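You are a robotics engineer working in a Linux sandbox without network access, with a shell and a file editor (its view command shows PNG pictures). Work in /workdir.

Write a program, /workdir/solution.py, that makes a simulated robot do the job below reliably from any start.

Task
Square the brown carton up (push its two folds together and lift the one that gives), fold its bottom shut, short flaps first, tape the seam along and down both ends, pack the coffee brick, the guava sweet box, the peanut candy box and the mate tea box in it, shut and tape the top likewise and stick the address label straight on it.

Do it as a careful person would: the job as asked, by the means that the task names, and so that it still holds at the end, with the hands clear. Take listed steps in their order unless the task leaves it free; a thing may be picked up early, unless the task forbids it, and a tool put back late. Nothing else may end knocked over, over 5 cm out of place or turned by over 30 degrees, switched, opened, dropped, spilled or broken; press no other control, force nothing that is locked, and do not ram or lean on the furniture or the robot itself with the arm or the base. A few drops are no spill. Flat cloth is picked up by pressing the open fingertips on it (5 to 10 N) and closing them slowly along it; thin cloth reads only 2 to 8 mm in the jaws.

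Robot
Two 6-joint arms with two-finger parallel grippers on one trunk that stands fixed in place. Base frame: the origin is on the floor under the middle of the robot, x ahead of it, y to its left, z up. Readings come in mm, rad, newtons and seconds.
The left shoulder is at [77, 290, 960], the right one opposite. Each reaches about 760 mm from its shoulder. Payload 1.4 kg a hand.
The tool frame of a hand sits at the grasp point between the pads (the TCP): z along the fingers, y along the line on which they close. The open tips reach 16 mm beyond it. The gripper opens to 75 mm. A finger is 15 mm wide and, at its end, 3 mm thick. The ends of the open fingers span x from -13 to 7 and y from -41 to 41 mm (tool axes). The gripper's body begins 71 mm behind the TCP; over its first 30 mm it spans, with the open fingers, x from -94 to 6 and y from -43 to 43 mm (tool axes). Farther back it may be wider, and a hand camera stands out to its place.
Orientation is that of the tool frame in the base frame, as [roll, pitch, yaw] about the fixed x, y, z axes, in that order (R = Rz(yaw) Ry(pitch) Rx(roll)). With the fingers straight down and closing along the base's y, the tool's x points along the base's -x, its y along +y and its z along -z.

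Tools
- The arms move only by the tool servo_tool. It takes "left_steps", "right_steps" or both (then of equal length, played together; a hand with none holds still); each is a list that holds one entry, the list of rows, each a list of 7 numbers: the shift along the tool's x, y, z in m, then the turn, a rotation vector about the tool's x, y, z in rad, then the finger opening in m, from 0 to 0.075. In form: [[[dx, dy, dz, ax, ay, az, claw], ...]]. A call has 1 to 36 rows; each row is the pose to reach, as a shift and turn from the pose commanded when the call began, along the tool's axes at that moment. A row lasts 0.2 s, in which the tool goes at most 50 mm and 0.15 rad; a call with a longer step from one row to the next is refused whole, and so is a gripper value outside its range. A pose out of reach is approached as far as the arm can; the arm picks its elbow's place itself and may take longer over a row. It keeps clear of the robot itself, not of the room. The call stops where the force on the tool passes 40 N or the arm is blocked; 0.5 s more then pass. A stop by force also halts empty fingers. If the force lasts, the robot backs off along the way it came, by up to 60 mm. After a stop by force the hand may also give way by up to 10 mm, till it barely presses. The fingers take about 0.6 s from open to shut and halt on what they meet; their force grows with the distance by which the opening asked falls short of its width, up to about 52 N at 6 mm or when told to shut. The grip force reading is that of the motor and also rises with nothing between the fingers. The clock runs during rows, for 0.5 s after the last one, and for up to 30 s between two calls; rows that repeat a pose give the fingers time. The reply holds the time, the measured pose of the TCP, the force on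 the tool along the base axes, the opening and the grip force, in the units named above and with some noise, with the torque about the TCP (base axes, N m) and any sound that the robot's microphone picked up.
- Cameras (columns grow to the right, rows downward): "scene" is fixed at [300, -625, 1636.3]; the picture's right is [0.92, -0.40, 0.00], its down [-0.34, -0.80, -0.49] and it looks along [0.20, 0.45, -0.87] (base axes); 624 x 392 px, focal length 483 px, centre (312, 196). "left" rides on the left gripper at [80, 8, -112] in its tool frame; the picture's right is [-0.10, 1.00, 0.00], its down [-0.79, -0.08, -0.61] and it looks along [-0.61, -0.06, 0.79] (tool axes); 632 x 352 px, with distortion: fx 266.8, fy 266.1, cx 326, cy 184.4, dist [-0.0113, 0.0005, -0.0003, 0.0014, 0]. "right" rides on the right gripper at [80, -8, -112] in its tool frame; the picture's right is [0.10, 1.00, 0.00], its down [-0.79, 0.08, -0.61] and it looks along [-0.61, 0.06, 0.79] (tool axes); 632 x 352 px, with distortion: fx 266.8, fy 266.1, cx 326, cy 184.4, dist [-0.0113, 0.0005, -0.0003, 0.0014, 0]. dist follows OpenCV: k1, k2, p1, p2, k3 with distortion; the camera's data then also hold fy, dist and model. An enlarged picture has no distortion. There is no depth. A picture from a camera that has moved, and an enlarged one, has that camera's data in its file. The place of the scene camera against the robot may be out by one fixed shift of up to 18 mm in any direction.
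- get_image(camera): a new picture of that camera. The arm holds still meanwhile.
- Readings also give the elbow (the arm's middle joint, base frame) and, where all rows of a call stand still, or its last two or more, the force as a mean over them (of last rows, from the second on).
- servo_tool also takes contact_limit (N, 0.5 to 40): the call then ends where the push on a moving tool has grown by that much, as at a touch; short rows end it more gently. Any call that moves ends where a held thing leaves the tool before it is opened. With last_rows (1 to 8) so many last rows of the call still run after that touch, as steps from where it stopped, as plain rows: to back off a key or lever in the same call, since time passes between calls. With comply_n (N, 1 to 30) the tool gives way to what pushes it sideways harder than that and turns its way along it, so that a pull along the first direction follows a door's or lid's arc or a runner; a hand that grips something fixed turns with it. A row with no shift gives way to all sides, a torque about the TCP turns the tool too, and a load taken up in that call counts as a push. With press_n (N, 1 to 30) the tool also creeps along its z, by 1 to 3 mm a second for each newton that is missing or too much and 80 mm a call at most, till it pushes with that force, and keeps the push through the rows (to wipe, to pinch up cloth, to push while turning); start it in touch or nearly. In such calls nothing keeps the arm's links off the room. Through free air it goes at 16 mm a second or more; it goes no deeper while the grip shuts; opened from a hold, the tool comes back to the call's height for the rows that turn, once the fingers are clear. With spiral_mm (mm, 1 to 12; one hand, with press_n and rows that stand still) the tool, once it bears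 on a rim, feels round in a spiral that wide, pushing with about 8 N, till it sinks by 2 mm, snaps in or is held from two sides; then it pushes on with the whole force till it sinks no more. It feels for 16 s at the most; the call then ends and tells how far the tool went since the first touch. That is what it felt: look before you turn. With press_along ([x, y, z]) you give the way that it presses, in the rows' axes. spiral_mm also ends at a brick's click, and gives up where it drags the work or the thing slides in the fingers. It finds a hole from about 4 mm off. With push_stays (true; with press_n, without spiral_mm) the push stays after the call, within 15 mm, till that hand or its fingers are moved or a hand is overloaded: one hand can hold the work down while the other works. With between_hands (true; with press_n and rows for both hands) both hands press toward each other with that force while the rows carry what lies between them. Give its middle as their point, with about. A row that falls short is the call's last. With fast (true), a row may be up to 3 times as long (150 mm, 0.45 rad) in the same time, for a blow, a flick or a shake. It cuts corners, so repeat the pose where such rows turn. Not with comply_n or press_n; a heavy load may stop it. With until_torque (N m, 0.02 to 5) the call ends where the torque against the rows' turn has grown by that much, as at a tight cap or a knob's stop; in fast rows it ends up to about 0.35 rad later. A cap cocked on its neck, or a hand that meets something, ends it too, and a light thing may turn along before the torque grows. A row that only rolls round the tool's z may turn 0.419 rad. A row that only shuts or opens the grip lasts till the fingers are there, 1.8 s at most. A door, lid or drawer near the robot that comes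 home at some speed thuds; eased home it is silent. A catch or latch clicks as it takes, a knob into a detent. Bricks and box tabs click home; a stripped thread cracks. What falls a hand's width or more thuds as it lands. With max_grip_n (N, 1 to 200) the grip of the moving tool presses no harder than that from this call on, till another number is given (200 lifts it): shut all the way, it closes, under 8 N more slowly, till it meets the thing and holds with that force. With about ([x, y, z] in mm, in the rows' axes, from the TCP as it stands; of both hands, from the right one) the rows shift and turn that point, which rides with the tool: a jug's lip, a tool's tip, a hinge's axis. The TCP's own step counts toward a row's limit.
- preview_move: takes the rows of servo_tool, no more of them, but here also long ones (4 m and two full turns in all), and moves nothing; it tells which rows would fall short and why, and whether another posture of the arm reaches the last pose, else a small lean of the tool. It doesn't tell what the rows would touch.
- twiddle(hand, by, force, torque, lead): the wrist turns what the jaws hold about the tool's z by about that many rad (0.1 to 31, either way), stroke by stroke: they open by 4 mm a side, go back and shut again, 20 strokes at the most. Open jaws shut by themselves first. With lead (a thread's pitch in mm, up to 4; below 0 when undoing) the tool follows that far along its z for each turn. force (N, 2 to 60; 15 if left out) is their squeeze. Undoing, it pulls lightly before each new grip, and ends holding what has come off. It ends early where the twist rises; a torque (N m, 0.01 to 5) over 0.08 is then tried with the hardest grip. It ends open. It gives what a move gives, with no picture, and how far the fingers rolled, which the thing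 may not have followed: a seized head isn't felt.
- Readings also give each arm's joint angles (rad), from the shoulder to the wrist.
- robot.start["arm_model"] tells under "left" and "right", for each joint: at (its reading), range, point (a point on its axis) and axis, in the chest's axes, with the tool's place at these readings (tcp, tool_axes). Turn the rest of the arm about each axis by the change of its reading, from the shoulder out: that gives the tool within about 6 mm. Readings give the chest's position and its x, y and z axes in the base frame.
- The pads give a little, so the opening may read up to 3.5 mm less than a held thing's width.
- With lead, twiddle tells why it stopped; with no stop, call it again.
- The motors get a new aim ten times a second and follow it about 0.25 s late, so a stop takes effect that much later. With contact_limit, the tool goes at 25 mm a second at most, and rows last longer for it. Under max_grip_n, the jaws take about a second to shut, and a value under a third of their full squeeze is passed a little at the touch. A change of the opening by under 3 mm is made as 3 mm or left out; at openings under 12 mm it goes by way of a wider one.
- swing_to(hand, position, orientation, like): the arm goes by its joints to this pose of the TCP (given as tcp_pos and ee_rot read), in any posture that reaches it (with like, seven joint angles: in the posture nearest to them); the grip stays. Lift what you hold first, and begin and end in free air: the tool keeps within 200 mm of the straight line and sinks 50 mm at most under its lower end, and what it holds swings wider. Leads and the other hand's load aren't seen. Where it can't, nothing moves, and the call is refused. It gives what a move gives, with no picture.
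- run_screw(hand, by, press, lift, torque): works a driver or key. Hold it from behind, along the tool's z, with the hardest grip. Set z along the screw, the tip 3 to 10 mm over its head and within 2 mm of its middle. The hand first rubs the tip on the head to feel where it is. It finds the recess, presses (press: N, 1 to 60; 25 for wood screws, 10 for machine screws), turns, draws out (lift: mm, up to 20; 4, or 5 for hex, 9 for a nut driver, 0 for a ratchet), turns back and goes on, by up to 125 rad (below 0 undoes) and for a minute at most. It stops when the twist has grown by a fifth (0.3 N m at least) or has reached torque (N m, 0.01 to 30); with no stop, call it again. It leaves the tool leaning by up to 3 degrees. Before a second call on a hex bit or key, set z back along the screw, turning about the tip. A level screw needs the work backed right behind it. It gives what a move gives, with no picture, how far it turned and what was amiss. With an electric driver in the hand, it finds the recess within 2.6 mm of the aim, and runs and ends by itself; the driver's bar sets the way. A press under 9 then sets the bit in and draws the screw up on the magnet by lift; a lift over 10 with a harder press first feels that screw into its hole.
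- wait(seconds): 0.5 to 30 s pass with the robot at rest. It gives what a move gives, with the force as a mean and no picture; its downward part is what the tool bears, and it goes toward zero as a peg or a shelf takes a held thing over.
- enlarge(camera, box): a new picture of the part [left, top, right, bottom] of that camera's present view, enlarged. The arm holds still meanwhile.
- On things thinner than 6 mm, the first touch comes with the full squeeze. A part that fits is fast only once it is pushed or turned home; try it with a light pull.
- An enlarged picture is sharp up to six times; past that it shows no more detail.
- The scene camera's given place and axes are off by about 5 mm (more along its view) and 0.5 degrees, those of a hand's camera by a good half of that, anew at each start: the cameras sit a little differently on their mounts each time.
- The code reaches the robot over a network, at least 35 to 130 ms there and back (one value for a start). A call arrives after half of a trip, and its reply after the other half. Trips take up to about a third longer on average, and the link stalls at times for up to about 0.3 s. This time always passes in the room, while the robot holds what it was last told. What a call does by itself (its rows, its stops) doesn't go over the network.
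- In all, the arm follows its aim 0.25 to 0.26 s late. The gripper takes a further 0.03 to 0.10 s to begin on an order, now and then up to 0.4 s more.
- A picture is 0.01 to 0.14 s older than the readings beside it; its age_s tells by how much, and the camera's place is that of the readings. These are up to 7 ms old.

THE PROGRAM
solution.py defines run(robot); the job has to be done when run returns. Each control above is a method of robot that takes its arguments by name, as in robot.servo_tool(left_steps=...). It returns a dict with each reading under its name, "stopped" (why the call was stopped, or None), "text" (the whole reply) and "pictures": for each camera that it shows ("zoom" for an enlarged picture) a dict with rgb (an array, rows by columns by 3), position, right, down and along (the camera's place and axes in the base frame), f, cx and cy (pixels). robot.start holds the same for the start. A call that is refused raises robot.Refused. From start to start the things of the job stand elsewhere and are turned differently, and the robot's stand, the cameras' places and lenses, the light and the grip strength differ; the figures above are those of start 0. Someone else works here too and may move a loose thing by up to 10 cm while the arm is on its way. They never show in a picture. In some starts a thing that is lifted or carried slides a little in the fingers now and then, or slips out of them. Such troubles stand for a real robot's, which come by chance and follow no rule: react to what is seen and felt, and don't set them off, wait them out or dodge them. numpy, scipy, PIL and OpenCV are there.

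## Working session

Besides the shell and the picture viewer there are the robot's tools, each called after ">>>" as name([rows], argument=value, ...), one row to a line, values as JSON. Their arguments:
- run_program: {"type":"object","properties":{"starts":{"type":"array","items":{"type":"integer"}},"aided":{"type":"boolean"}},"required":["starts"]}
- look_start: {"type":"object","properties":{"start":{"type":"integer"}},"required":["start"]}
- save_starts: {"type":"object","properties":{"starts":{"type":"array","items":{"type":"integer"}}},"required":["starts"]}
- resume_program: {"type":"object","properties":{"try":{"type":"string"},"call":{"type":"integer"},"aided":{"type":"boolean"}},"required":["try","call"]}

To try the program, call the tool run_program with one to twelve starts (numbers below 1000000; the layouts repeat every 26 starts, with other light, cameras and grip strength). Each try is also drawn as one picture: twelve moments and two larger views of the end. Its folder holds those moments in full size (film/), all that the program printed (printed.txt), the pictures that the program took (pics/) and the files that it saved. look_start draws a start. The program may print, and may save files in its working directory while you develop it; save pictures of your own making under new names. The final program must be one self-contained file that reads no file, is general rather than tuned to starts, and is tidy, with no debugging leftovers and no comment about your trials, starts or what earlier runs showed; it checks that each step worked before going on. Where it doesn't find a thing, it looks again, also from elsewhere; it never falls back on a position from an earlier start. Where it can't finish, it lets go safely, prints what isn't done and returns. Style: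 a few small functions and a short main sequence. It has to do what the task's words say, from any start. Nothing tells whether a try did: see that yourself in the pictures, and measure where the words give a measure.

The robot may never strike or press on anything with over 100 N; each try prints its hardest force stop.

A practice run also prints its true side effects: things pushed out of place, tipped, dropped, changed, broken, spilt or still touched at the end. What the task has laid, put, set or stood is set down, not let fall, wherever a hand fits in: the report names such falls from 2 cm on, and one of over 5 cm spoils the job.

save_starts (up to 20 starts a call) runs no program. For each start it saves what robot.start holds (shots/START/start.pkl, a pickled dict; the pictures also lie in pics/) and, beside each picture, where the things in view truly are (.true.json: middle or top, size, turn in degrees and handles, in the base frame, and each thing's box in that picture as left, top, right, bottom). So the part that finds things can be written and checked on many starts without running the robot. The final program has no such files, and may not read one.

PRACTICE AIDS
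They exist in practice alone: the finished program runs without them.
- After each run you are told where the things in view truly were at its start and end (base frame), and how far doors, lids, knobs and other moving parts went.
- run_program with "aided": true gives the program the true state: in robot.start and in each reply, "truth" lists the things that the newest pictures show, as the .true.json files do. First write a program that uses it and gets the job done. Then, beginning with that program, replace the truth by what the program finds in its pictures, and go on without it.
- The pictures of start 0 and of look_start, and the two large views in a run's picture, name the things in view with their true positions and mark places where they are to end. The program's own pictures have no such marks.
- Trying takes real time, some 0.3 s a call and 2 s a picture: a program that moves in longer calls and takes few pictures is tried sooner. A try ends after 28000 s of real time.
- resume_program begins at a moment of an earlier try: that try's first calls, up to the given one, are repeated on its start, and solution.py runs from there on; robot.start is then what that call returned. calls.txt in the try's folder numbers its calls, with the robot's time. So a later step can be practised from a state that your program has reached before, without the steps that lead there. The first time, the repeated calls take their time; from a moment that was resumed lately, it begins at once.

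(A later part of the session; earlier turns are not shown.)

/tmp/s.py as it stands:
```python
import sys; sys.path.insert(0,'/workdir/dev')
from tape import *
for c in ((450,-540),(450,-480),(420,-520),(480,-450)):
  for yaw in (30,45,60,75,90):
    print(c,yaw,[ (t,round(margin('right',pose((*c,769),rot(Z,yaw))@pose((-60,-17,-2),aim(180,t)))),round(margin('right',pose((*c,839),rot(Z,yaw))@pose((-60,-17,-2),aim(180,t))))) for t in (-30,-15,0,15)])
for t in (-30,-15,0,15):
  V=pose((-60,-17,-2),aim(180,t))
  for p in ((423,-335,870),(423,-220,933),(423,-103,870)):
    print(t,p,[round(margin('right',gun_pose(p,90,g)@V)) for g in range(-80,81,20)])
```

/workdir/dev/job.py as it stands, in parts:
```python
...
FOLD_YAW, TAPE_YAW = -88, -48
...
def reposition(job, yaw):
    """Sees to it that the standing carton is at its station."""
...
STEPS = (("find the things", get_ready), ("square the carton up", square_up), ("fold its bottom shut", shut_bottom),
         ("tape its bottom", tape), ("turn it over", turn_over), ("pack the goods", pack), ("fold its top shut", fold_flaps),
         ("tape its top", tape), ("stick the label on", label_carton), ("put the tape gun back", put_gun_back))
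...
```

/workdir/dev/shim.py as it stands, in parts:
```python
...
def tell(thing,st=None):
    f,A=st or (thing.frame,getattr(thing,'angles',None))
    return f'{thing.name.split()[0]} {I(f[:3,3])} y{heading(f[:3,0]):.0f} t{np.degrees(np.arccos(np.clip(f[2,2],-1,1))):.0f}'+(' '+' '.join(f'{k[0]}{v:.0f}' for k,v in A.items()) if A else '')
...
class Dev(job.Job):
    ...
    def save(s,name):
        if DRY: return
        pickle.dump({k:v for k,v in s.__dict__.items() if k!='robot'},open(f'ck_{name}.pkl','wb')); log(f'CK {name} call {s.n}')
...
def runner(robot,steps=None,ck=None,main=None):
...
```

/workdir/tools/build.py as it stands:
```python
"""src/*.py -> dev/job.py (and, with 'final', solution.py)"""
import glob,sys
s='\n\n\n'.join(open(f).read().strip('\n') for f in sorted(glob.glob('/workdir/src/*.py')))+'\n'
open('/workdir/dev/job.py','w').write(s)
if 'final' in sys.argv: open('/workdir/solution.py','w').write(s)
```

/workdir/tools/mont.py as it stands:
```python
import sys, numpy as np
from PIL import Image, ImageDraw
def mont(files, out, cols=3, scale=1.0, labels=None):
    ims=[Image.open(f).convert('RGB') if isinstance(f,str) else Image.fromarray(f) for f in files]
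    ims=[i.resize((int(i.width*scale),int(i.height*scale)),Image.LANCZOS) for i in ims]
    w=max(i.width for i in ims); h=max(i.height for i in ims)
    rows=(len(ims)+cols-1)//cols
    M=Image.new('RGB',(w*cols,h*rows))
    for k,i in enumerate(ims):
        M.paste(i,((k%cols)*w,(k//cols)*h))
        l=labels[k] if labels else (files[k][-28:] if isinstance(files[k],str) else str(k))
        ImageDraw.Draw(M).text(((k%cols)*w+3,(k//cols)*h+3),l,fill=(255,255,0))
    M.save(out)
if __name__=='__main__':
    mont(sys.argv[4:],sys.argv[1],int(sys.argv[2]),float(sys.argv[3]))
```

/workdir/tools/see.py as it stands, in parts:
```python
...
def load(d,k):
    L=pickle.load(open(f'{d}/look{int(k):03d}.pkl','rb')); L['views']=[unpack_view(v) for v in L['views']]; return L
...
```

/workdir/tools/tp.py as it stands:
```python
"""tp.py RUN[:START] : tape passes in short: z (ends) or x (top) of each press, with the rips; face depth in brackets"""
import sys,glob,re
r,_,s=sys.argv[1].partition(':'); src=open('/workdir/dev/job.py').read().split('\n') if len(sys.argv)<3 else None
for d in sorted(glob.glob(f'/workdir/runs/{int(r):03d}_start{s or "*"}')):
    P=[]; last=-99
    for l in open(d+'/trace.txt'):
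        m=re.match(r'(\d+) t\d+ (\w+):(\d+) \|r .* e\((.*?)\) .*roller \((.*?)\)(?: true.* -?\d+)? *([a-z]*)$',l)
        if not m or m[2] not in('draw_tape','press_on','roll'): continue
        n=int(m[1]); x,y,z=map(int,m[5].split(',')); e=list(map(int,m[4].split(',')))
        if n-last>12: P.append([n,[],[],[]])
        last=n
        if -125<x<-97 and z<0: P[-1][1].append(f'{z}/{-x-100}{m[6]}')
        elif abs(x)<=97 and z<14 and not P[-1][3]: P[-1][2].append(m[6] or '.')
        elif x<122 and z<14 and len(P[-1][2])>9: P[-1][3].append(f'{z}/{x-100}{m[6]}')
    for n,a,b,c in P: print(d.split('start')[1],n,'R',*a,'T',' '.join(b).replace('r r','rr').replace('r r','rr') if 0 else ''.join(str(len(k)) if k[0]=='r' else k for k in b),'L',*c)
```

View /workdir/view/m.png

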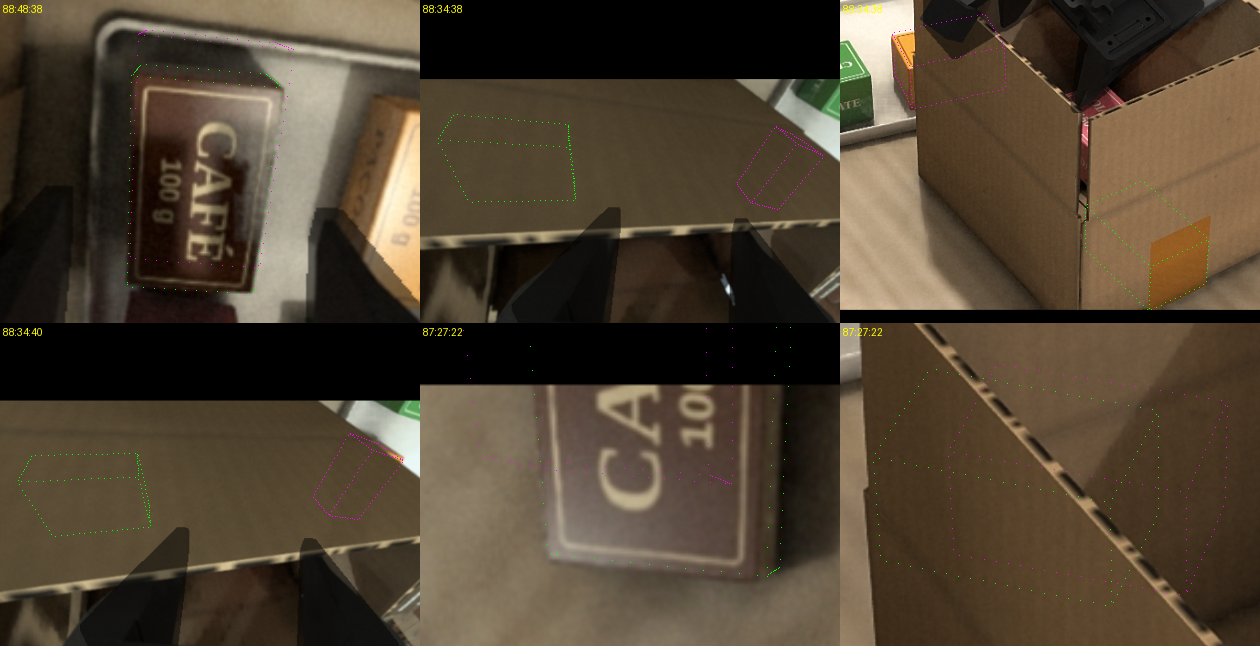

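```bash
cd /workdir && sed -n 18,36p runs/088_start48/log.txt | cut -c1-200; awk '$1>=233 && $1<=272' runs/088_start48/trace.txt | cut -c1-120
```

```text
[226 t=510] L14 tape carton (428,-259,866) y-49 t0 n90 r87 f90 l89 c89 e(-2,-1,0) q36
[229 t=516] L15 take_gun>take:1163 tape (516,-599,740) y31 t0 e(2,4,0) q46
  # 236 draw_tape><genexpr>:1060 stopped in row 12 (right hand): the held thing left the tool; the commanded pose is now the measured one
PRINT Once more, as the tape gun slipped out of the fingers.
[246 t=550] L16 tape>recover:1146 tape (627,-645,740) y91 t0 (no truth) q37
[249 t=554] L17 tape>recover:1146 tape (627,-645,740) y91 t0 e(-6,7,0) q37
[254 t=567] L18 tape carton (426,-250,866) y-48 t0 n54 r87 f54 l86 c91 e(0,4,0) q36
  # 259 move_gun>draw_gun_near:1206 right hand out of reach, approached as far as the arm can: row 1 (row 1: the arm can't take that pose from this posture; short by 0.0 mm and 0.07 rad)
[266 t=598] L19 gun_aside>move_gun:1224 tape (576,-631,740) y94 t0 e(-4,5,0) q41
[275 t=618] L20 gun_aside>move_gun:1224 tape (512,-614,740) y96 t0 e(-4,3,0) q40
[278 t=621] L21 gun_aside>move_gun:1224 tape (513,-614,740) y96 t0 e(-3,3,0) q37
[287 t=642] L22 gun_aside>move_gun:1224 tape (442,-588,740) y98 t0 e(-4,3,0) q42
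[290 t=651] L23 gun_aside>move_gun:1224 tape (441,-589,740) y97 t0 e(-5,2,0) q36
[299 t=671] L24 gun_aside>move_gun:1224 tape (371,-559,740) y97 t0 e(-3,3,0) q39
[302 t=674] L25 gun_aside>move_gun:1224 tape (370,-558,740) y97 t0 e(-4,4,0) q37
[305 t=679] L26 take_gun>take:1163 tape (373,-559,740) y98 t0 e(-1,3,0) q50
[317 t=701] L27 gun_aside>move_gun:1224 tape (509,-599,740) y30 t0 e(1,4,0) q40
[324 t=720] L28 tape carton (428,-255,866) y-49 t0 n90 r87 f90 l88 c91 e(1,0,0) q36
[327 t=730] L29 take_gun>take:1163 tape (510,-600,740) y30 t0 e(2,3,0) q45
233 t522 take:1170 |r (484,-635,751) e(-2,2,-1) F(-3,3,0) w60 
234 t524 take:1171 |r (486,-637,751) e(0,1,0) F(0,-1,3) w22 
235 t525 take_gun:1195 |r (486,-634,813) e(0,3,2) F(1,-1,-5) w22 
236 t529 <genexpr>:1060 |r (572,-556,971) e(-26,-131,-205) F(1,0,1) w0 
238 t532 withdraw:1153 |l (415,-248,937) e(5,-7,13) F(1,-2,5) w71 
239 t534 withdraw:1154 |l (393,-219,989) e(2,-1,1) F(0,0,-1) w71 
241 t536 withdraw:1153 |r (572,-556,971) e(0,0,0) F(0,0,0) w16 
242 t538 withdraw:1154 |r (546,-564,1040) e(-1,1,0) F(0,0,0) w16 
243 t545 park:1070 |l (200,486,930) e(0,-4,0) F(1,1,0) w75 
244 t550 recover:1146 |r (404,-490,1143) e(-3,0,0) F(2,0,2) w75 
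247 t554 recover:1146 |r (486,-611,941) e(2,0,-2) F(0,0,1) w75 
250 t560 tape:1698 |l (387,-123,998) e(-1,0,3) F(-2,1,0) w75 
251 t567 tape:1698 |r (325,-373,986) e(-1,1,1) F(0,-1,0) w75 
255 t576 draw_gun_near:1202 |r (646,-697,822) e(1,-2,3) F(-3,2,1) w70 
256 t578 draw_gun_near:1203 |r (643,-695,764) e(-3,0,5) F(-3,4,1) w70 
257 t581 draw_gun_near:1204 |r (652,-698,771) e(7,-3,12) F(0,1,3) w34 
258 t583 draw_gun_near:1205 |r (585,-677,778) e(16,-7,19) F(4,-1,6) w28 
259 t584 draw_gun_near:1206 |r (587,-676,779) e(17,-7,20) F(-1,1,0) w70 
261 t586 draw_gun_near:1207 |r (590,-677,840) e(4,-1,1) F(1,0,-1) w70 
263 t592 park:1070 |l (198,488,931) e(-2,-2,1) F(1,2,0) w75 
264 t598 move_gun:1224 |r (479,-624,940) e(-3,0,-2) F(2,-2,0) w75 
267 t604 draw_gun_near:1202 |r (600,-681,821) e(4,-1,2) F(-2,2,1) w71 
268 t606 draw_gun_near:1203 |r (597,-678,761) e(1,2,2) F(-3,3,0) w71 
269 t609 draw_gun_near:1204 |r (601,-680,765) e(5,0,6) F(0,1,2) w33 
270 t611 draw_gun_near:1205 |r (531,-657,769) e(10,-4,10) F(4,-4,6) w30 
271 t612 draw_gun_near:1206 |r (526,-653,765) e(5,0,6) F(1,-1,1) w70 
272 t613 draw_gun_near:1207 |r (524,-651,820) e(3,2,1) F(0,0,-1) w70 
```

```bash
cd /workdir && cat tools/d.sh && tools/d.sh 0-9 5 16 2>&1 | tail -40; cat solution.py
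```

```text
#!/bin/bash
# d.sh STEPS START... : build, then dry runs on two processors
cd /workdir; python3 tools/build.py; s=$1; shift; echo "$@" | tr ' ' '\n' | xargs -P2 -I{} python3 tools/dry.py $s {}
== 16 parkT:1063 L carton 1 | fold_flapsT:fold_flaps R carton 4 | fold_long_flap:1486 L 2 j4 | stick_label:1827 L feeder 3 | dab:1820 hands 2 | pics 107 | real 70 s, sim 917 s, 390 calls
== 5 parkT:1063 L carton 1 | fold_long_flap:1486 L 2 j4 | stick_label:1827 L feeder 4 | dab:1820 hands 2 | pics 97 | real 72 s, sim 867 s, 367 calls
import sys; sys.path.insert(0,'/workdir/dev')
from shim import *
OPT.update(truth=False,gun=True)
def run(robot): runner(robot, range(0,10))
```

```bash
cd /workdir && cat > solution.py <<'E'
import sys; sys.path.insert(0,'/workdir/dev')
from shim import *
OPT.update(truth=False,gun=False)
def main(g):
    reposition(g,-76); reposition(g,FOLD_YAW)
    for i in range(5,10): STEPS[i][1](g); g.save(str(i))
def run(robot): runner(robot, range(0,5), main=main)
E
df -h /workdir | tail -1; du -sh runs
```

```text
/dev/vda        252G  4.6G   77G   6% /
2.8G	runs
```

>>> run_program(starts=[31,34,42,49,32,33], aided=true)

```text
start 31: the program ran to its end; ended at 1326 s after 588 calls; force stops 0; side effects: none; picture: runs/089_start31/film.png
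truly, at the start (base frame, mm): brown carton middle [428.0, -220.0, 742.0], turned -88.0 degrees; coffee brick middle [322.0, 60.0, 764.0], turned -88.0 degrees; brown carton inside top [383.0, -222.0, 818.0], turned -88.0 degrees; guava sweet box middle [322.0, -40.0, 761.0], turned -93.0 degrees; peanut candy box middle [408.0, 60.0, 763.0], turned -91.0 degrees; mate tea box middle [408.0, -40.0, 764.0], turned -87.0 degrees; address label middle [522.0, 0.0, 815.0], turned -90.0 degrees; brown carton left bottom flap middle [342.0, -198.0, 748.0], turned to 0.0 degrees (shut 90.0, open 0.0); brown carton front bottom flap middle [339.0, -224.0, 742.0], turned to 0.0 degrees (shut 90.0, open 0.0); brown carton left wall middle [427.0, -195.0, 748.0], turned to 2.0 degrees (shut 90.0, open 0.0); brown carton back bottom flap middle [344.0, -373.0, 751.0], turned to 0.0 degrees (shut 90.0, open 0.0); pantry tray middle [365.0, 10.0, 746.0], turned -90.0 degrees; brown carton left top flap middle [512.0, -192.0, 748.0], turned to 0.0 degrees (shut 90.0, open 0.0); brown carton back wall middle [433.0, -370.0, 751.0], turned to 178.0 degrees (shut 90.0, open 0.0); brown carton front top flap middle [516.0, -217.0, 742.0], turned to 0.0 degrees (shut 90.0, open 0.0); brown carton right bottom flap middle [349.0, -398.0, 744.0], turned to -0.0 degrees (shut 90.0, open 0.0)
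truly, at the end (base frame, mm): brown carton middle [486.0, -188.0, 792.0], turned -49.0 degrees; address label middle [404.0, -263.0, 845.0], turned -138.0 degrees; red tape gun middle [435.0, -600.0, 769.0], turned -1.0 degrees; brown carton back wall middle [370.0, -289.0, 792.0], turned to 90.2 degrees (shut 90.0, open 0.0); brown carton back top flap middle [399.0, -264.0, 843.0], turned to 90.2 degrees (shut 90.0, open 0.0); brown carton right top flap middle [470.0, -286.0, 839.0], turned to 89.9 degrees (shut 90.0, open 0.0); brown carton right wall middle [495.0, -315.0, 792.0], turned to 89.8 degrees (shut 90.0, open 0.0)
truly, parts that move: brown carton left bottom flap turns from 90 (shut) to 0 (open) degrees: 0 at the start, 0 to 128 on the way, 89.7 at the end; brown carton front bottom flap turns from 90 (shut) to 0 (open) degrees: 0 at the start, -1.5 to 90.3 on the way, 90 at the end; brown carton left wall turns from 90 (shut) to 0 (open) degrees: 2 at the start, 2 to 135 on the way, 89.8 at the end; brown carton back bottom flap turns from 90 (shut) to 0 (open) degrees: 0 at the start, -12.2 to 90.3 on the way, 90 at the end; brown carton left top flap turns from 90 (shut) to 0 (open) degrees: 0 at the start, -0.3 to 111.9 on the way, 89.9 at the end; brown carton back wall turns from 90 (shut) to 0 (open) degrees: 178 at the start, 45 to 178 on the way, 90.2 at the end; brown carton front top flap turns from 90 (shut) to 0 (open) degrees: 0 at the start, -11.9 to 90.3 on the way, 90.2 at the end; brown carton right bottom flap turns from 90 (shut) to 0 (open) degrees: -0 at the start, -0 to 132 on the way, 89.7 at the end

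start 34: the program ran to its end; ended at 1379 s after 630 calls; force stops 0; side effects: none; picture: runs/089_start34/film.png
truly, at the start (base frame, mm): coffee brick middle [416.0, 25.0, 764.0], turned 174.0 degrees; brown carton inside top [324.0, -235.0, 818.0], turned -102.0 degrees; guava sweet box middle [317.0, 38.0, 761.0], turned 169.0 degrees; peanut candy box middle [405.0, -60.0, 763.0], turned 171.0 degrees; mate tea box middle [305.0, -47.0, 764.0], turned 175.0 degrees; address label middle [526.0, -43.0, 815.0], turned -83.0 degrees; brown carton left wall middle [373.0, -220.0, 748.0], turned to 2.0 degrees (shut 90.0, open 0.0); brown carton left bottom flap middle [290.0, -202.0, 748.0], turned to 0.0 degrees (shut 90.0, open 0.0); brown carton front bottom flap middle [281.0, -226.0, 742.0], turned to 0.0 degrees (shut 90.0, open 0.0); brown carton back wall middle [337.0, -391.0, 751.0], turned to 178.0 degrees (shut 90.0, open 0.0); brown carton back bottom flap middle [250.0, -373.0, 751.0], turned to 0.0 degrees (shut 90.0, open 0.0); brown carton left top flap middle [456.0, -238.0, 748.0], turned to 0.0 degrees (shut 90.0, open 0.0); brown carton front top flap middle [455.0, -263.0, 742.0], turned to 0.0 degrees (shut 90.0, open 0.0); brown carton right wall middle [331.0, -416.0, 744.0], turned to 2.0 degrees (shut 90.0, open 0.0); brown carton right bottom flap middle [248.0, -398.0, 744.0], turned to -0.0 degrees (shut 90.0, open 0.0); brown carton back top flap middle [423.0, -410.0, 751.0], turned to 0.0 degrees (shut 90.0, open 0.0)
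truly, at the end (base frame, mm): brown carton middle [507.0, -226.0, 792.0], turned -56.0 degrees; address label middle [397.0, -286.0, 845.0], turned -138.0 degrees; red tape gun middle [447.0, -576.0, 769.0], turned -7.0 degrees; brown carton right top flap middle [478.0, -322.0, 839.0], turned to 89.9 degrees (shut 90.0, open 0.0); brown carton right wall middle [499.0, -354.0, 792.0], turned to 89.4 degrees (shut 90.0, open 0.0); brown carton back top flap middle [411.0, -291.0, 843.0], turned to 90.2 degrees (shut 90.0, open 0.0); brown carton back wall middle [379.0, -312.0, 792.0], turned to 90.6 degrees (shut 90.0, open 0.0); brown carton front top flap middle [475.0, -247.0, 843.0], turned to 90.2 degrees (shut 90.0, open 0.0); brown carton back bottom flap middle [411.0, -291.0, 742.0], turned to 90.0 degrees (shut 90.0, open 0.0)
truly, parts that move: brown carton left wall turns from 90 (shut) to 0 (open) degrees: 2 at the start, 2 to 135 on the way, 89.4 at the end; brown carton left bottom flap turns from 90 (shut) to 0 (open) degrees: 0 at the start, 0 to 127.5 on the way, 89.7 at the end; brown carton front bottom flap turns from 90 (shut) to 0 (open) degrees: 0 at the start, -1.5 to 90.3 on the way, 90 at the end; brown carton back wall turns from 90 (shut) to 0 (open) degrees: 178 at the start, 45 to 178 on the way, 90.6 at the end; brown carton back bottom flap turns from 90 (shut) to 0 (open) degrees: 0 at the start, -12.1 to 90.3 on the way, 90 at the end; brown carton left top flap turns from 90 (shut) to 0 (open) degrees: 0 at the start, -1.9 to 111.2 on the way, 89.9 at the end; brown carton front top flap turns from 90 (shut) to 0 (open) degrees: 0 at the start, -12.7 to 90.3 on the way, 90.2 at the end; brown carton right wall turns from 90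 (shut) to 0 (open) degrees: 2 at the start, 2 to 135 on the way, 89.4 at the end

start 42: the program ran to its end; ended at 926 s after 424 calls; force stops 0; side effects: none; picture: runs/089_start42/film.png
truly, at the start (base frame, mm): brown carton middle [454.0, -233.0, 742.0], turned -110.0 degrees; coffee brick middle [383.0, 108.0, 764.0], turned -88.0 degrees; brown carton inside top [412.0, -217.0, 818.0], turned -110.0 degrees; guava sweet box middle [383.0, 8.0, 761.0], turned -93.0 degrees; peanut candy box middle [469.0, 109.0, 763.0], turned -91.0 degrees; mate tea box middle [469.0, 9.0, 764.0], turned -87.0 degrees; address label middle [562.0, 61.0, 815.0], turned -84.0 degrees; pantry tray middle [426.0, 58.0, 746.0], turned -90.0 degrees; brown carton left bottom flap middle [383.0, -180.0, 748.0], turned to 0.0 degrees (shut 90.0, open 0.0); brown carton front bottom flap middle [371.0, -202.0, 742.0], turned to 0.0 degrees (shut 90.0, open 0.0); brown carton left wall middle [463.0, -209.0, 748.0], turned to 2.0 degrees (shut 90.0, open 0.0); brown carton back bottom flap middle [319.0, -343.0, 751.0], turned to 0.0 degrees (shut 90.0, open 0.0); label feeder middle [594.0, 65.0, 777.0], turned -84.0 degrees; brown carton right bottom flap middle [314.0, -368.0, 744.0], turned to -0.0 degrees (shut 90.0, open 0.0); brown carton back wall middle [402.0, -374.0, 751.0], turned to 178.0 degrees (shut 90.0, open 0.0); brown carton left top flap middle [542.0, -238.0, 748.0], turned to 0.0 degrees (shut 90.0, open 0.0)
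truly, at the end (base frame, mm): brown carton middle [478.0, -207.0, 792.0], turned -89.0 degrees; coffee brick middle [383.0, 108.0, 764.0], turned -88.0 degrees; brown carton inside top [401.0, -209.0, 748.0], turned -89.0 degrees; peanut candy box middle [469.0, 109.0, 763.0], turned -91.0 degrees; mate tea box middle [469.0, 9.0, 764.0], turned -87.0 degrees; address label middle [562.0, 61.0, 815.0], turned -84.0 degrees; brown carton right top flap middle [404.0, -314.0, 877.0], turned to 0.0 degrees (shut 90.0, open 0.0); brown carton left top flap middle [398.0, -111.0, 877.0], turned to -0.0 degrees (shut 90.0, open 0.0); brown carton back top flap middle [325.0, -218.0, 881.0], turned to 1.2 degrees (shut 90.0, open 0.0); brown carton right wall middle [403.0, -314.0, 792.0], turned to 87.4 degrees (shut 90.0, open 0.0); brown carton front top flap middle [478.0, -207.0, 881.0], turned to -0.2 degrees (shut 90.0, open 0.0); brown carton left wall middle [398.0, -111.0, 792.0], turned to 87.4 degrees (shut 90.0, open 0.0); brown carton back wall middle [324.0, -218.0, 792.0], turned to 92.6 degrees (shut 90.0, open 0.0); brown carton right bottom flap middle [401.0, -276.0, 746.0], turned to 89.9 degrees (shut 90.0, open 0.0); brown carton left bottom flap middle [401.0, -149.0, 746.0], turned to 89.9 degrees (shut 90.0, open 0.0); brown carton back bottom flap middle [362.0, -217.0, 742.0], turned to 90.2 degrees (shut 90.0, open 0.0)
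truly, parts that move: brown carton left bottom flap turns from 90 (shut) to 0 (open) degrees: 0 at the start, 0 to 127.1 on the way, 89.9 at the end; brown carton front bottom flap turns from 90 (shut) to 0 (open) degrees: 0 at the start, -1.7 to 90.3 on the way, 90.2 at the end; brown carton left wall turns from 90 (shut) to 0 (open) degrees: 2 at the start, 2 to 135 on the way, 87.4 at the end; brown carton back bottom flap turns from 90 (shut) to 0 (open) degrees: 0 at the start, -11.9 to 90.3 on the way, 90.2 at the end; brown carton right bottom flap turns from 90 (shut) to 0 (open) degrees: -0 at the start, -0.2 to 130.3 on the way, 89.9 at the end; brown carton back wall turns from 90 (shut) to 0 (open) degrees: 178 at the start, 45 to 178 on the way, 92.6 at the end; brown carton left top flap turns from 90 (shut) to 0 (open) degrees: 0 at the start, 0 to 0 on the way, -0 at the end; brown carton right wall turns from 90 (shut) to 0 (open) degrees: 2 at the start, 2 to 135 on the way, 87.4 at the end

start 49: the program ran to its end; ended at 1704 s after 808 calls; force stops 0; side effects: none; picture: runs/089_start49/film.png
truly, at the start (base frame, mm): brown carton middle [523.0, -213.0, 742.0], turned -80.0 degrees; coffee brick middle [405.0, 68.0, 764.0], turned -85.0 degrees; brown carton inside top [479.0, -220.0, 818.0], turned -80.0 degrees; guava sweet box middle [411.0, -32.0, 761.0], turned -90.0 degrees; peanut candy box middle [491.0, 73.0, 763.0], turned -88.0 degrees; mate tea box middle [497.0, -27.0, 764.0], turned -84.0 degrees; address label middle [625.0, 72.0, 815.0], turned -100.0 degrees; brown carton left bottom flap middle [435.0, -202.0, 748.0], turned to 0.0 degrees (shut 90.0, open 0.0); brown carton front bottom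 flap middle [436.0, -228.0, 742.0], turned to 0.0 degrees (shut 90.0, open 0.0); brown carton back bottom flap middle [461.0, -375.0, 751.0], turned to 0.0 degrees (shut 90.0, open 0.0); brown carton left wall middle [519.0, -188.0, 748.0], turned to 2.0 degrees (shut 90.0, open 0.0); brown carton back wall middle [548.0, -361.0, 751.0], turned to 178.0 degrees (shut 90.0, open 0.0); pantry tray middle [451.0, 21.0, 746.0], turned -87.0 degrees; brown carton left top flap middle [603.0, -174.0, 748.0], turned to 0.0 degrees (shut 90.0, open 0.0); brown carton front top flap middle [611.0, -198.0, 742.0], turned to 0.0 degrees (shut 90.0, open 0.0); brown carton back top flap middle [636.0, -346.0, 751.0], turned to 0.0 degrees (shut 90.0, open 0.0)
truly, at the end (base frame, mm): brown carton middle [481.0, -174.0, 792.0], turned -47.0 degrees; address label middle [398.0, -256.0, 845.0], turned -138.0 degrees; red tape gun middle [528.0, -536.0, 769.0], turned -16.0 degrees; brown carton back wall middle [370.0, -280.0, 792.0], turned to 90.4 degrees (shut 90.0, open 0.0); brown carton right wall middle [495.0, -302.0, 792.0], turned to 89.6 degrees (shut 90.0, open 0.0); brown carton right top flap middle [469.0, -274.0, 839.0], turned to 89.9 degrees (shut 90.0, open 0.0); brown carton back top flap middle [397.0, -254.0, 843.0], turned to 90.3 degrees (shut 90.0, open 0.0); brown carton back bottom flap middle [397.0, -254.0, 742.0], turned to 90.0 degrees (shut 90.0, open 0.0)
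truly, parts that move: brown carton left bottom flap turns from 90 (shut) to 0 (open) degrees: 0 at the start, -0.2 to 128.5 on the way, 89.7 at the end; brown carton front bottom flap turns from 90 (shut) to 0 (open) degrees: 0 at the start, -1.5 to 90.3 on the way, 90 at the end; brown carton back bottom flap turns from 90 (shut) to 0 (open) degrees: 0 at the start, -12.1 to 90.3 on the way, 90 at the end; brown carton left wall turns from 90 (shut) to 0 (open) degrees: 2 at the start, 2 to 135 on the way, 89.6 at the end; brown carton back wall turns from 90 (shut) to 0 (open) degrees: 178 at the start, 45 to 178 on the way, 90.4 at the end; brown carton left top flap turns from 90 (shut) to 0 (open) degrees: 0 at the start, -2.7 to 110.3 on the way, 89.9 at the end; brown carton front top flap turns from 90 (shut) to 0 (open) degrees: 0 at the start, -12.1 to 90.3 on the way, 90.2 at the end; brown carton back top flap turns from 90 (shut) to 0 (open) degrees: 0 at the start, -2.7 to 90.3 on the way, 90.3 at the end
Once more, as the fold didn't give.
Once more, as the tape gun slipped out of the fingers.
Once more, as the tape gun slipped out of the fingers.

start 32: the program ran to its end; ended at 1267 s after 578 calls; force stops 0; side effects: none; picture: runs/089_start32/film.png
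truly, at the start (base frame, mm): brown carton middle [410.0, -250.0, 742.0], turned -90.0 degrees; coffee brick middle [404.0, 14.0, 764.0], turned 99.0 degrees; brown carton inside top [365.0, -250.0, 818.0], turned -90.0 degrees; guava sweet box middle [391.0, 113.0, 761.0], turned 94.0 degrees; peanut candy box middle [319.0, 3.0, 763.0], turned 96.0 degrees; mate tea box middle [306.0, 102.0, 764.0], turned 100.0 degrees; address label middle [522.0, 0.0, 815.0], turned -90.0 degrees; brown carton left wall middle [410.0, -225.0, 748.0], turned to 2.0 degrees (shut 90.0, open 0.0); brown carton left bottom flap middle [325.0, -225.0, 748.0], turned to 0.0 degrees (shut 90.0, open 0.0); brown carton front bottom flap middle [321.0, -250.0, 742.0], turned to 0.0 degrees (shut 90.0, open 0.0); brown carton left top flap middle [495.0, -225.0, 748.0], turned to 0.0 degrees (shut 90.0, open 0.0); brown carton back wall middle [410.0, -400.0, 751.0], turned to 178.0 degrees (shut 90.0, open 0.0); brown carton back bottom flap middle [321.0, -400.0, 751.0], turned to 0.0 degrees (shut 90.0, open 0.0); brown carton front top flap middle [499.0, -250.0, 742.0], turned to 0.0 degrees (shut 90.0, open 0.0); brown carton right wall middle [410.0, -425.0, 744.0], turned to 2.0 degrees (shut 90.0, open 0.0); brown carton right bottom flap middle [325.0, -425.0, 744.0], turned to -0.0 degrees (shut 90.0, open 0.0)
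truly, at the end (base frame, mm): brown carton middle [484.0, -163.0, 792.0], turned -48.0 degrees; address label middle [403.0, -243.0, 845.0], turned -137.0 degrees; red tape gun middle [436.0, -600.0, 769.0], turned -1.0 degrees; brown carton back wall middle [370.0, -266.0, 792.0], turned to 90.3 degrees (shut 90.0, open 0.0); brown carton back top flap middle [398.0, -240.0, 843.0], turned to 90.3 degrees (shut 90.0, open 0.0); brown carton right top flap middle [469.0, -262.0, 839.0], turned to 89.9 degrees (shut 90.0, open 0.0); brown carton right wall middle [495.0, -290.0, 792.0], turned to 89.7 degrees (shut 90.0, open 0.0)
truly, parts that move: brown carton left wall turns from 90 (shut) to 0 (open) degrees: 2 at the start, 2 to 135 on the way, 89.7 at the end; brown carton left bottom flap turns from 90 (shut) to 0 (open) degrees: 0 at the start, 0 to 124.8 on the way, 89.7 at the end; brown carton front bottom flap turns from 90 (shut) to 0 (open) degrees: 0 at the start, -1.5 to 90.3 on the way, 90.2 at the end; brown carton left top flap turns from 90 (shut) to 0 (open) degrees: 0 at the start, -1.4 to 112.3 on the way, 89.9 at the end; brown carton back wall turns from 90 (shut) to 0 (open) degrees: 178 at the start, 45 to 178 on the way, 90.3 at the end; brown carton back bottom flap turns from 90 (shut) to 0 (open) degrees: 0 at the start, -11.6 to 90.3 on the way, 90 at the end; brown carton front top flap turns from 90 (shut) to 0 (open) degrees: 0 at the start, -12 to 90.3 on the way, 90.2 at the end; brown carton right wall turns from 90 (shut) to 0 (open) degrees: 2 at the start, 2 to 135 on the way, 89.7 at the end

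start 33: the program ran to its end; ended at 1039 s after 476 calls; force stops 0; side effects: mate tea box was let fall 4 cm into its place; picture: runs/089_start33/film.png
truly, at the start (base frame, mm): brown carton middle [378.0, -209.0, 742.0], turned -103.0 degrees; coffee brick middle [417.0, 106.0, 764.0], turned -175.0 degrees; brown carton inside top [335.0, -199.0, 818.0], turned -103.0 degrees; guava sweet box middle [317.0, 100.0, 761.0], turned 180.0 degrees; peanut candy box middle [422.0, 20.0, 763.0], turned -178.0 degrees; mate tea box middle [322.0, 14.0, 764.0], turned -174.0 degrees; address label middle [527.0, 51.0, 815.0], turned -86.0 degrees; brown carton left wall middle [384.0, -185.0, 748.0], turned to 2.0 degrees (shut 90.0, open 0.0); brown carton left bottom flap middle [301.0, -166.0, 748.0], turned to 0.0 degrees (shut 90.0, open 0.0); brown carton front bottom flap middle [292.0, -189.0, 742.0], turned to 0.0 degrees (shut 90.0, open 0.0); brown carton left top flap middle [467.0, -204.0, 748.0], turned to 0.0 degrees (shut 90.0, open 0.0); brown carton front top flap middle [465.0, -229.0, 742.0], turned to 0.0 degrees (shut 90.0, open 0.0); brown carton back wall middle [344.0, -355.0, 751.0], turned to 178.0 degrees (shut 90.0, open 0.0); brown carton back bottom flap middle [258.0, -335.0, 751.0], turned to 0.0 degrees (shut 90.0, open 0.0); brown carton back top flap middle [431.0, -375.0, 751.0], turned to 0.0 degrees (shut 90.0, open 0.0); pantry tray middle [369.0, 60.0, 746.0], turned -177.0 degrees
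truly, at the end (base frame, mm): brown carton middle [501.0, -214.0, 792.0], turned -86.0 degrees; coffee brick middle [473.0, -182.0, 783.0], turned -85.0 degrees; brown carton inside top [425.0, -220.0, 748.0], turned -86.0 degrees; guava sweet box middle [462.0, -253.0, 766.0], turned 95.0 degrees; peanut candy box middle [456.0, -158.0, 814.0], turned -85.0 degrees; mate tea box middle [399.0, -262.0, 767.0], turned -87.0 degrees; address label middle [527.0, 51.0, 815.0], turned -86.0 degrees; brown carton back top flap middle [347.0, -228.0, 881.0], turned to -1.5 degrees (shut 90.0, open 0.0); brown carton right top flap middle [433.0, -322.0, 877.0], turned to 0.0 degrees (shut 90.0, open 0.0); brown carton back wall middle [348.0, -228.0, 792.0], turned to 91.1 degrees (shut 90.0, open 0.0); brown carton left top flap middle [417.0, -119.0, 877.0], turned to -0.3 degrees (shut 90.0, open 0.0); brown carton front top flap middle [502.0, -214.0, 881.0], turned to -0.5 degrees (shut 90.0, open 0.0); brown carton right wall middle [433.0, -322.0, 792.0], turned to 88.9 degrees (shut 90.0, open 0.0); brown carton back bottom flap middle [386.0, -225.0, 742.0], turned to 90.1 degrees (shut 90.0, open 0.0); brown carton left wall middle [417.0, -119.0, 792.0], turned to 88.9 degrees (shut 90.0, open 0.0); brown carton right bottom flap middle [429.0, -284.0, 746.0], turned to 89.8 degrees (shut 90.0, open 0.0)
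truly, parts that move: brown carton left wall turns from 90 (shut) to 0 (open) degrees: 2 at the start, 2 to 135 on the way, 88.9 at the end; brown carton left bottom flap turns from 90 (shut) to 0 (open) degrees: 0 at the start, 0 to 122 on the way, 89.8 at the end; brown carton front bottom flap turns from 90 (shut) to 0 (open) degrees: 0 at the start, -1.5 to 90.3 on the way, 90.1 at the end; brown carton left top flap turns from 90 (shut) to 0 (open) degrees: 0 at the start, -0.3 to 1 on the way, -0.3 at the end; brown carton front top flap turns from 90 (shut) to 0 (open) degrees: 0 at the start, -12.2 to 2 on the way, -0.5 at the end; brown carton back wall turns from 90 (shut) to 0 (open) degrees: 178 at the start, 45 to 178 on the way, 91.1 at the end; brown carton back bottom flap turns from 90 (shut) to 0 (open) degrees: 0 at the start, -11.5 to 90.3 on the way, 90.1 at the end; brown carton back top flap turns from 90 (shut) to 0 (open) degrees: 0 at the start, -2.7 to 1.8 on the way, -1.5 at the end
Once more, as the coffee brick came down on something.
Once more, as the peanut candy box came down on something.
Once more, as the mate tea box came down on something.
```

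```bash
cd /workdir; python3 tools/s.py 89 | cut -c1-420; python3 tools/tp.py 89; tail -12 runs/089_start42/log.txt
```

```text
== 089_start31 |0@67 t.tap mg drag sq sq |1@120 up ff ff ff re ff ff |2@211 t.tap mg tape t.tap tape tape |3@288 to up |4@318 re re t.cof p.cof p.car t.gua p.gua p.car t.pea p.pea p.car t.mat p.mat 
  L34@431 p.car carton (418,-222,794) y-88 t0 n0 r0 f0 l2 c90 e(-3,3,2) q23  |5@431 ff ff ff |6@470 tape t.tap tape tape |7@541 
  L42@545 t.lab label (517,-1,815) y-3 t0 e(-5,-1,0) y-3 q45  lb |8@571 t.tap mg |9@588 
 real 1829 s, sim 1326 s, 588 calls ;
== 089_start32 |0@67 t.tap mg drag sq sq |1@124 up ff ff ff ff ff |2@203 t.tap mg tape t.tap tape tape |3@285 to up |4@315 re re t.cof p.cof p.car t.gua p.gua p.car t.pea p.pea p.car t.mat 
 # 422 pack>put_in:1773 the right forearm leant on something, up to 5 N ; 
 # 423 pack>put_in:1774 the right forearm leant on something, up to 4 N ; p.mat p.car |5@428 ff ff ff |6@467 tape t.tap tape tape |7@528 
  L41@532 t.lab label (512,-3,815) y-4 t0 e(-10,-3,0) y-4 q38  lb |8@561 t.tap mg |9@578 
 real 1740 s, sim 1267 s, 578 calls ;
== 089_start33 |0@67 t.tap mg drag sq drag sq sq |1@133 up ff ff re ff ff ff |2@226 tape t.tap tape tape |3@288 to up |4@318 re re t.gua p.gua p.car t.cof bn t.cof 
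 # 399 pack>put_in:1769 stopped in row 2 (right hand): the force on the tool changed by as much as was asked; the commanded pose now lies on the row's  ; <coffee brick came down on something.> 
  L29@405 R.NOT NOT SEEN coffee (476,-199,769) y-89 t0 q15  
  L30@408 R.cof coffee (462,-259,744) y93 t0 e(-14,-60,-26) q26  
  L31@411 R.cof coffee (493,-191,744) y-179 t0 e(17,8,-26) y-90 q21  
  L32@414 R.cof coffee (487,-199,744) y110 t0 e(11,0,-26) y19 q20  t.pea bn t.pea 
 # 450 pack>put_in:1769 stopped in row 2 (right hand): the force on the tool changed by as much as was asked; the commanded pose now lies on the row's  ; <peanut candy box came down on something.> 
  L36@456 R.pea peanut (481,-161,744) y82 t0 e(22,2,-52) y-3 q20  t.mat 
 # 469 pack>put_in:1769 stopped in row 1 (right hand): the force on the tool changed by as much as was asked; the commanded pose now lies on the row's  ; <mate tea box came down on something.> R.mat 
 job.Trouble: not all of the goods are in the carton ; 
  ; 
 real 1345 s, sim 1039 s, 476 calls ;
== 089_start34 |0@67 t.tap mg drag sq drag sq sq |1@133 up ff ff ff ff ff |2@215 t.tap mg tape t.tap tape tape |3@297 to up |4@327 re !reposition l-1 j3 re t.cof bn t.cof p.cof p.car t.gua p.gua p.car t.pea bn t.pea p.pea p.car t.mat p.mat p.car |5@474 ff ff ff |6@515 tape t.tap tape tape |7@580 t.lab lb |8@611 t.tap mg |9@630 
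 real 1842 s, sim 1379 s, 630 calls ;
== 089_start42 |0@67 t.tap mg drag sq drag sq drag sq drag sq sq |1@159 up ff ff ff re ff ff |2@250 t.tap mg tape t.tap tape tape |3@329 to up |4@358 re re re re re 
 job.Trouble: the carton didn't come right in 4 tries ; 
  ; 
 real 1207 s, sim 926 s, 424 calls ;
== 089_start49 |0@67 t.tap mg drag sq <fold didn't give.> sq drag sq sq |1@154 up ff ff ff ff ff |2@237 t.tap mg tape t.tap 
 # 268 draw_tape><genexpr>:1053 stopped in row 7 (right hand): the held thing left the tool; the commanded pose is now the measured one ; <tape gun slipped out of the fingers.> R.tap R.tap tape 
 # 292 move_gun>draw_gun_near:1199 right hand out of reach, approached as far as the arm can: row 1 (row 1: the arm can't take that pose from this post ; mg mg mg mg t.tap mg tape t.tap 
 # 346 draw_tape><genexpr>:1053 stopped in row 1 (right hand): the held thing left the tool; the commanded pose is now the measured one ; <tape gun slipped out of the fingers.> R.tap R.tap tape tape t.tap tape tape |3@426 to up |4@456 re re t.cof p.cof p.car t.gua p.gua p.car t.pea bn t.pea 
 # 563 pack>put_in:1769 the right forearm leant on something, up to 10 N ; 
 # 564 pack>put_in:1773 the right forearm leant on something, up to 10 N ; 
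 # 565 pack>put_in:1774 the right forearm leant on something, up to 10 N ; 
  L50@567 p.pea peanut (411,-252,744) y-91 t0 e(-6,0,-4) y-7 q39  p.car t.mat p.mat p.car |5@592 ff ff ff |6@631 tape t.tap tape tape tape t.tap tape tape |7@762 t.lab lb |8@791 t.tap mg |9@808 
 real 2303 s, sim 1703 s, 808 calls ;
31 244 R -52/8r -36/8r -18/8r T 1111111121 L -12/7r -30/7r -48/7r
31 488 R -57/10rsr -37/11sr -36/9 -37/6 -22/11r -13/11 -10/9 -12/6 -62/10rsr T sr111111121 L -19/7r -31/7r -50/7r
32 239 R -52/10r -35/10r -17/11r T 1111111211 L -11/6r -30/7r -48/6r
32 484 R -53/11r -36/11r -17/11r T 1111111211 L -12/6r -29/7r -47/6r
33 244 R -53/11r -35/12r -18/12r T 1111111211 L -11/6r -31/6r -48/6r
34 250 R -52/10r -37/9r -18/10r T 1111111211 L -17/9r -32/9r -48/9r
34 533 R -51/10r -35/9r -18/10r T 1111111...21 L -19/10r -31/9r -48/9r
42 283 R -51/12r -37/12r -18/12r T 1111.111121 L -16/9r -32/9r -48/9r
49 381 R -54/11r -35/11r -18/11r T 1111111211 L -12/4r -30/5r -49/5r
49 650 R -56/13r -36/14r -19/14r T 111111111.... L -2/6 -13/10sr -13/6 -14/4 -14/3 -31/5r -49/5r
49 720 R -52/9r -36/10r -17/10r T 1111111211 L -13/6r -31/7r -47/6r
             ~~~~^^^
  File "solution.py", line 5, in main
    reposition(g,-76); reposition(g,FOLD_YAW)
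                       ~~~~~~~~~~^^^^^^^^^^^^
  File "/workdir/dev/job.py", line 1516, in reposition
    persist(job, carton, lambda: near_to(carton.frame, place, 18, 7), act)
    ~~~~~~~^^^^^^^^^^^^^^^^^^^^^^^^^^^^^^^^^^^^^^^^^^^^^^^^^^^^^^^^^^^^^^^
  File "/workdir/dev/job.py", line 1132, in persist
    raise Trouble(f"the {thing.name} didn't come right in {tries} tries")
job.Trouble: the carton didn't come right in 4 tries

real 1207 s, sim 926 s, 424 calls
```

```bash
cd /workdir && sed -n '/CK 3/,/t call/p' runs/089_start42/log.txt | head -12; awk '$1>=372 && $1<=400' runs/089_start42/trace.txt | grep "|l" | cut -c1-100; grep -h reposition runs/089_start3[1-4]/log.txt runs/089_start49/log.txt; sed -n '/CK 4/,$p' runs/089_start33/log.txt | head -16 | cut -c1-150;  awk '$1>=388 && $1<=402' runs/089_start33/trace.txt | cut -c1-100
```

```text
CK 3 call 329
[344 t=768] L25 turn_over carton (409,-215,818) y-86 t90 n0 r0 f0 l0 c90 e(-3,-4,0) q38
[358 t=804] L26 turn_over>set_upright:1520 carton (393,-222,794) y-89 t0 n0 r0 f0 l0 c90 e(0,-4,2) q36
CK 4 call 358
[372 t=829] L27 reposition carton (409,-220,794) y-76 t0 n0 r0 f0 l0 c90 e(-2,-3,2) q36
[385 t=854] L28 reposition carton (401,-219,794) y-88 t0 n0 r0 f0 l2 c90 e(-2,-3,2) q36
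[398 t=877] L29 reposition carton (399,-217,794) y-88 t0 n-2 r0 f0 l2 c90 e(-1,-3,2) q36
[411 t=902] L30 reposition carton (400,-217,794) y-88 t0 n0 r0 f0 l2 c90 e(-1,-4,2) q36
[424 t=926] L31 reposition carton (400,-215,794) y-89 t0 n0 r0 f0 l2 c90 e(-1,-4,2) q36
Traceback (most recent call last):
373 t838 <genexpr>:1053 |l (477,-177,1017) e(0,0,1) F(-2,2,-2) w75 
374 t839 pinch:1385 |l (477,-177,947) e(0,0,0) F(0,0,0) w36 
375 t841 pinch:1387 |l (476,-176,897) e(-1,1,-1) F(0,0,0) w36 
376 t842 pinch:1388 |l (477,-178,898) e(0,-1,0) F(0,0,2) w2 
377 t844 slide:1497 |l (496,-188,900) e(1,-1,1) F(-3,3,0) w2 
378 t845 reposition:1516 |l (494,-187,900) e(-1,0,2) F(-3,3,0) w24 
379 t846 reposition:1516 |l (496,-189,949) e(0,-2,3) F(-1,0,-1) w24 
380 t851 <genexpr>:1053 |l (377,-80,1062) e(-3,0,-2) F(3,-1,0) w24 
381 t852 reposition:1516 |l (378,-81,996) e(-1,-1,1) F(0,0,0) w75 
386 t862 <genexpr>:1053 |l (476,-190,1017) e(0,1,1) F(-2,2,-1) w75 
387 t863 pinch:1385 |l (476,-191,945) e(-1,-1,-2) F(0,0,0) w36 
388 t864 pinch:1387 |l (476,-189,896) e(0,1,-2) F(0,0,1) w36 
389 t866 pinch:1388 |l (478,-191,898) e(1,0,-1) F(-2,2,0) w2 
390 t867 slide:1497 |l (494,-187,899) e(-2,0,1) F(-4,2,-1) w2 
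391 t868 reposition:1516 |l (494,-187,900) e(-2,0,1) F(-2,1,0) w24 
392 t869 reposition:1516 |l (496,-188,948) e(0,-1,2) F(0,0,-1) w24 
393 t874 <genexpr>:1053 |l (378,-79,1062) e(-2,0,-3) F(2,-1,1) w24 
394 t876 reposition:1516 |l (378,-81,994) e(-1,-1,-1) F(0,0,0) w75 
399 t886 <genexpr>:1053 |l (473,-187,1013) e(-2,2,-4) F(1,2,0) w75 
400 t887 pinch:1385 |l (478,-189,947) e(3,-1,1) F(1,-1,0) w36 
[181 t=385] L10 fold_flaps>reposition:1516 carton (428,-220,866) y-88 t0 n0 r72 f-2 l68 c87 e(-1,0,0) q39
[331 t=752] L21 reposition carton (421,-232,794) y-76 t0 n2 r-2 f2 l2 c90 e(-4,3,2) q34
[346 t=779] L22 reposition carton (413,-222,794) y-88 t0 n2 r-2 f2 l2 c90 e(-2,3,2) q36
[328 t=723] L20 reposition carton (420,-215,794) y-75 t0 n2 r0 f0 l0 c90 e(-3,-2,2) q39
[343 t=749] L21 reposition carton (416,-216,794) y-88 t0 n2 r0 f-2 l0 c90 e(-4,-2,2) q39
[185 t=387] L11 fold_flaps>reposition:1516 carton (431,-229,866) y-87 t0 n0 r21 f-2 l21 c81 e(0,1,0) q38
[331 t=752] L21 reposition carton (425,-218,794) y-75 t0 n2 r0 f0 l0 c90 e(-4,3,2) q36
[344 t=776] L22 reposition carton (419,-218,794) y-88 t0 n2 r0 f2 l0 c90 e(-1,3,2) q36
[340 t=758] L22 reposition carton (422,-251,794) y-75 t0 n0 r0 f0 l0 c90 e(-3,-2,2) q37
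!! reach reposition left -1 joint 3 row 1 / 2
[353 t=783] L23 reposition carton (414,-240,794) y-88 t0 n0 r0 f0 l0 c90 e(-2,-2,2) q38
[471 t=991] L39 reposition carton (428,-222,794) y-76 t0 n2 r0 f0 l0 c90 e(-1,1,2) q37
[486 t=1017] L40 reposition carton (423,-218,794) y-88 t0 n2 r2 f0 l0 c90 e(0,0,2) q37
CK 4 call 318
[331 t=752] L21 reposition carton (425,-218,794) y-75 t0 n2 r0 f0 l0 c90 e(-4,3,2) q36
[344 t=776] L22 reposition carton (419,-218,794) y-88 t0 n2 r0 f2 l0 c90 e(-1,3,2) q36
[350 t=800] L23 take_box>take:1156 guava (318,100,744) y1 t0 e(1,0,0) q41
[362 t=822] L24 pack guava (457,-258,744) y-87 t0 e(-2,-2,-4) q38
[366 t=832] L25 pack carton (422,-219,794) y-89 t0 n2 r0 f0 l0 c90 e(-2,1,2) q34
[370 t=844] L26 take_box>take:1156 coffee (416,107,744) y5 t0 e(-1,1,0) q32
[383 t=863] L27 pack>bring_near:1750 coffee (321,100,744) y1 t0 e(-1,0,0) q26
[388 t=877] L28 take_box>take:1156 coffee (322,99,744) y2 t0 e(0,-1,0) q34
  # 399 pack>put_in:1769 stopped in row 2 (right hand): the force on the tool changed by as much as was asked; the commanded pose now lies on the row'
PRINT Once more, as the coffee brick came down on something.
[405 t=912] L29 pack>recover:1139 NOT SEEN coffee (476,-199,769) y-89 t0 q15
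[408 t=915] L30 pack>recover:1139 coffee (462,-259,744) y93 t0 e(-14,-60,-26) q26
[411 t=918] L31 pack>recover:1139 coffee (493,-191,744) y-179 t0 e(17,8,-26) y-90 q21
[414 t=923] L32 pack>recover:1139 coffee (487,-199,744) y110 t0 e(11,0,-26) y19 q20
[420 t=936] L33 take_box>take:1156 peanut (422,21,744) y3 t0 e(0,1,0) q44
389 t879 take:1161 |r (304,90,800) e(-4,-9,-6) F(0,2,-1) w72 
390 t880 take:1162 |r (313,106,812) e(5,7,6) F(1,3,-1) w72 
391 t881 take:1162 |r (309,98,807) e(1,-1,1) F(0,0,-1) w72 
392 t883 take:1163 |r (306,100,767) e(-2,1,0) F(-1,-2,0) w72 
393 t885 take:1164 |r (305,100,766) e(-3,1,-1) F(0,-1,1) w51 
394 t886 take_box:1722 |r (310,101,819) e(2,2,1) F(0,2,-2) w50 
395 t890 <genexpr>:1053 |r (286,87,913) e(2,4,2) F(0,0,-2) w50 
396 t898 <genexpr>:1053 |r (431,-220,1167) e(0,0,3) F(0,0,-2) w50 
397 t900 put_in:1766 |r (440,-214,976) e(2,-1,1) F(0,-1,-1) w48 
398 t903 put_in:1767 |r (458,-193,826) e(1,-1,0) F(0,0,0) w48 
399 t904 put_in:1769 |r (461,-192,810) e(4,0,30) F(0,0,0) w48 
401 t907 withdraw:1146 |r (461,-193,810) e(0,-1,0) F(0,0,0) w64 
402 t908 withdraw:1147 |r (455,-198,889) e(1,2,0) F(0,0,-2) w64 
```

```bash
cd /workdir && cat tools/see.py; python3 tools/see.py runs/089_start33 3 0.66 28:0 29 30:0 31:0 36:0; python3 - <<'E'
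import sys; sys.path.insert(0,'/workdir/dev')
from shim import *
for k in (24,28,29):
    L=pickle.load(open(f'/workdir/runs/089_start33/look{k:03d}.pkl','rb'))
    for n in ('coffee brick','guava sweet box'):
        if n in L['truth']: print(k,{a:b for a,b in L['truth'][n].items() if a not in('box','n')})
    print(tell(L['thing']))
E
```

```text
"""see.py RUNDIR COLS SCALE look[:view,view]... -> view/m.png"""
import sys; sys.path.insert(0,'/workdir/dev'); sys.path.insert(0,'/workdir/tools')
from shim import *
from mont import mont
def load(d,k):
    L=pickle.load(open(f'{d}/look{int(k):03d}.pkl','rb')); L['views']=[unpack_view(v) for v in L['views']]; return L
if __name__=='__main__':
    ims=[];lab=[]
    for a in sys.argv[4:]:
        k,_,w=a.partition(':'); V=load(sys.argv[1],k)['views']
        for i in (map(int,w.split(',')) if w else range(len(V))):
            im=V[i].rgb; f=min(632/im.shape[1],400/im.shape[0]); ims.append(cv2.resize(im,None,fx=f,fy=f,interpolation=cv2.INTER_AREA)); lab.append(f'L{k} {V[i].camera}')
    mont(ims,'/workdir/view/m.png',int(sys.argv[2]),float(sys.argv[3]),lab)
24 {'name': 'coffee brick', 'centre': [417.0, 106.0, 764.0], 'size': [75.0, 48.0, 40.0], 'yaw': -175.0, 'tilt': 0, 'foot_top_z': [744.0, 784.0]}
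24 {'name': 'guava sweet box', 'centre': [459.0, -256.0, 764.0], 'size': [75.0, 50.0, 34.0], 'yaw': 93.0, 'tilt': 0, 'foot_top_z': [747.0, 781.0]}
guava (461,-261,747) y-88 t0
28 {'name': 'coffee brick', 'centre': [322.0, 100.0, 764.0], 'size': [75.0, 48.0, 40.0], 'yaw': -180.0, 'tilt': 0, 'foot_top_z': [744.0, 784.0]}
28 {'name': 'guava sweet box', 'centre': [459.0, -256.0, 764.0], 'size': [75.0, 50.0, 34.0], 'yaw': 93.0, 'tilt': 0, 'foot_top_z': [747.0, 781.0]}
coffee (321,100,744) y1 t0
29 {'name': 'coffee brick', 'centre': [476.0, -199.0, 789.0], 'size': [75.0, 48.0, 40.0], 'yaw': -89.0, 'tilt': 49, 'foot_top_z': [747.0, 830.0]}
29 {'name': 'guava sweet box', 'centre': [464.0, -258.0, 764.0], 'size': [75.0, 50.0, 34.0], 'yaw': 95.0, 'tilt': 0, 'foot_top_z': [747.0, 781.0]}
coffee (466,-177,787) y89 t13
```

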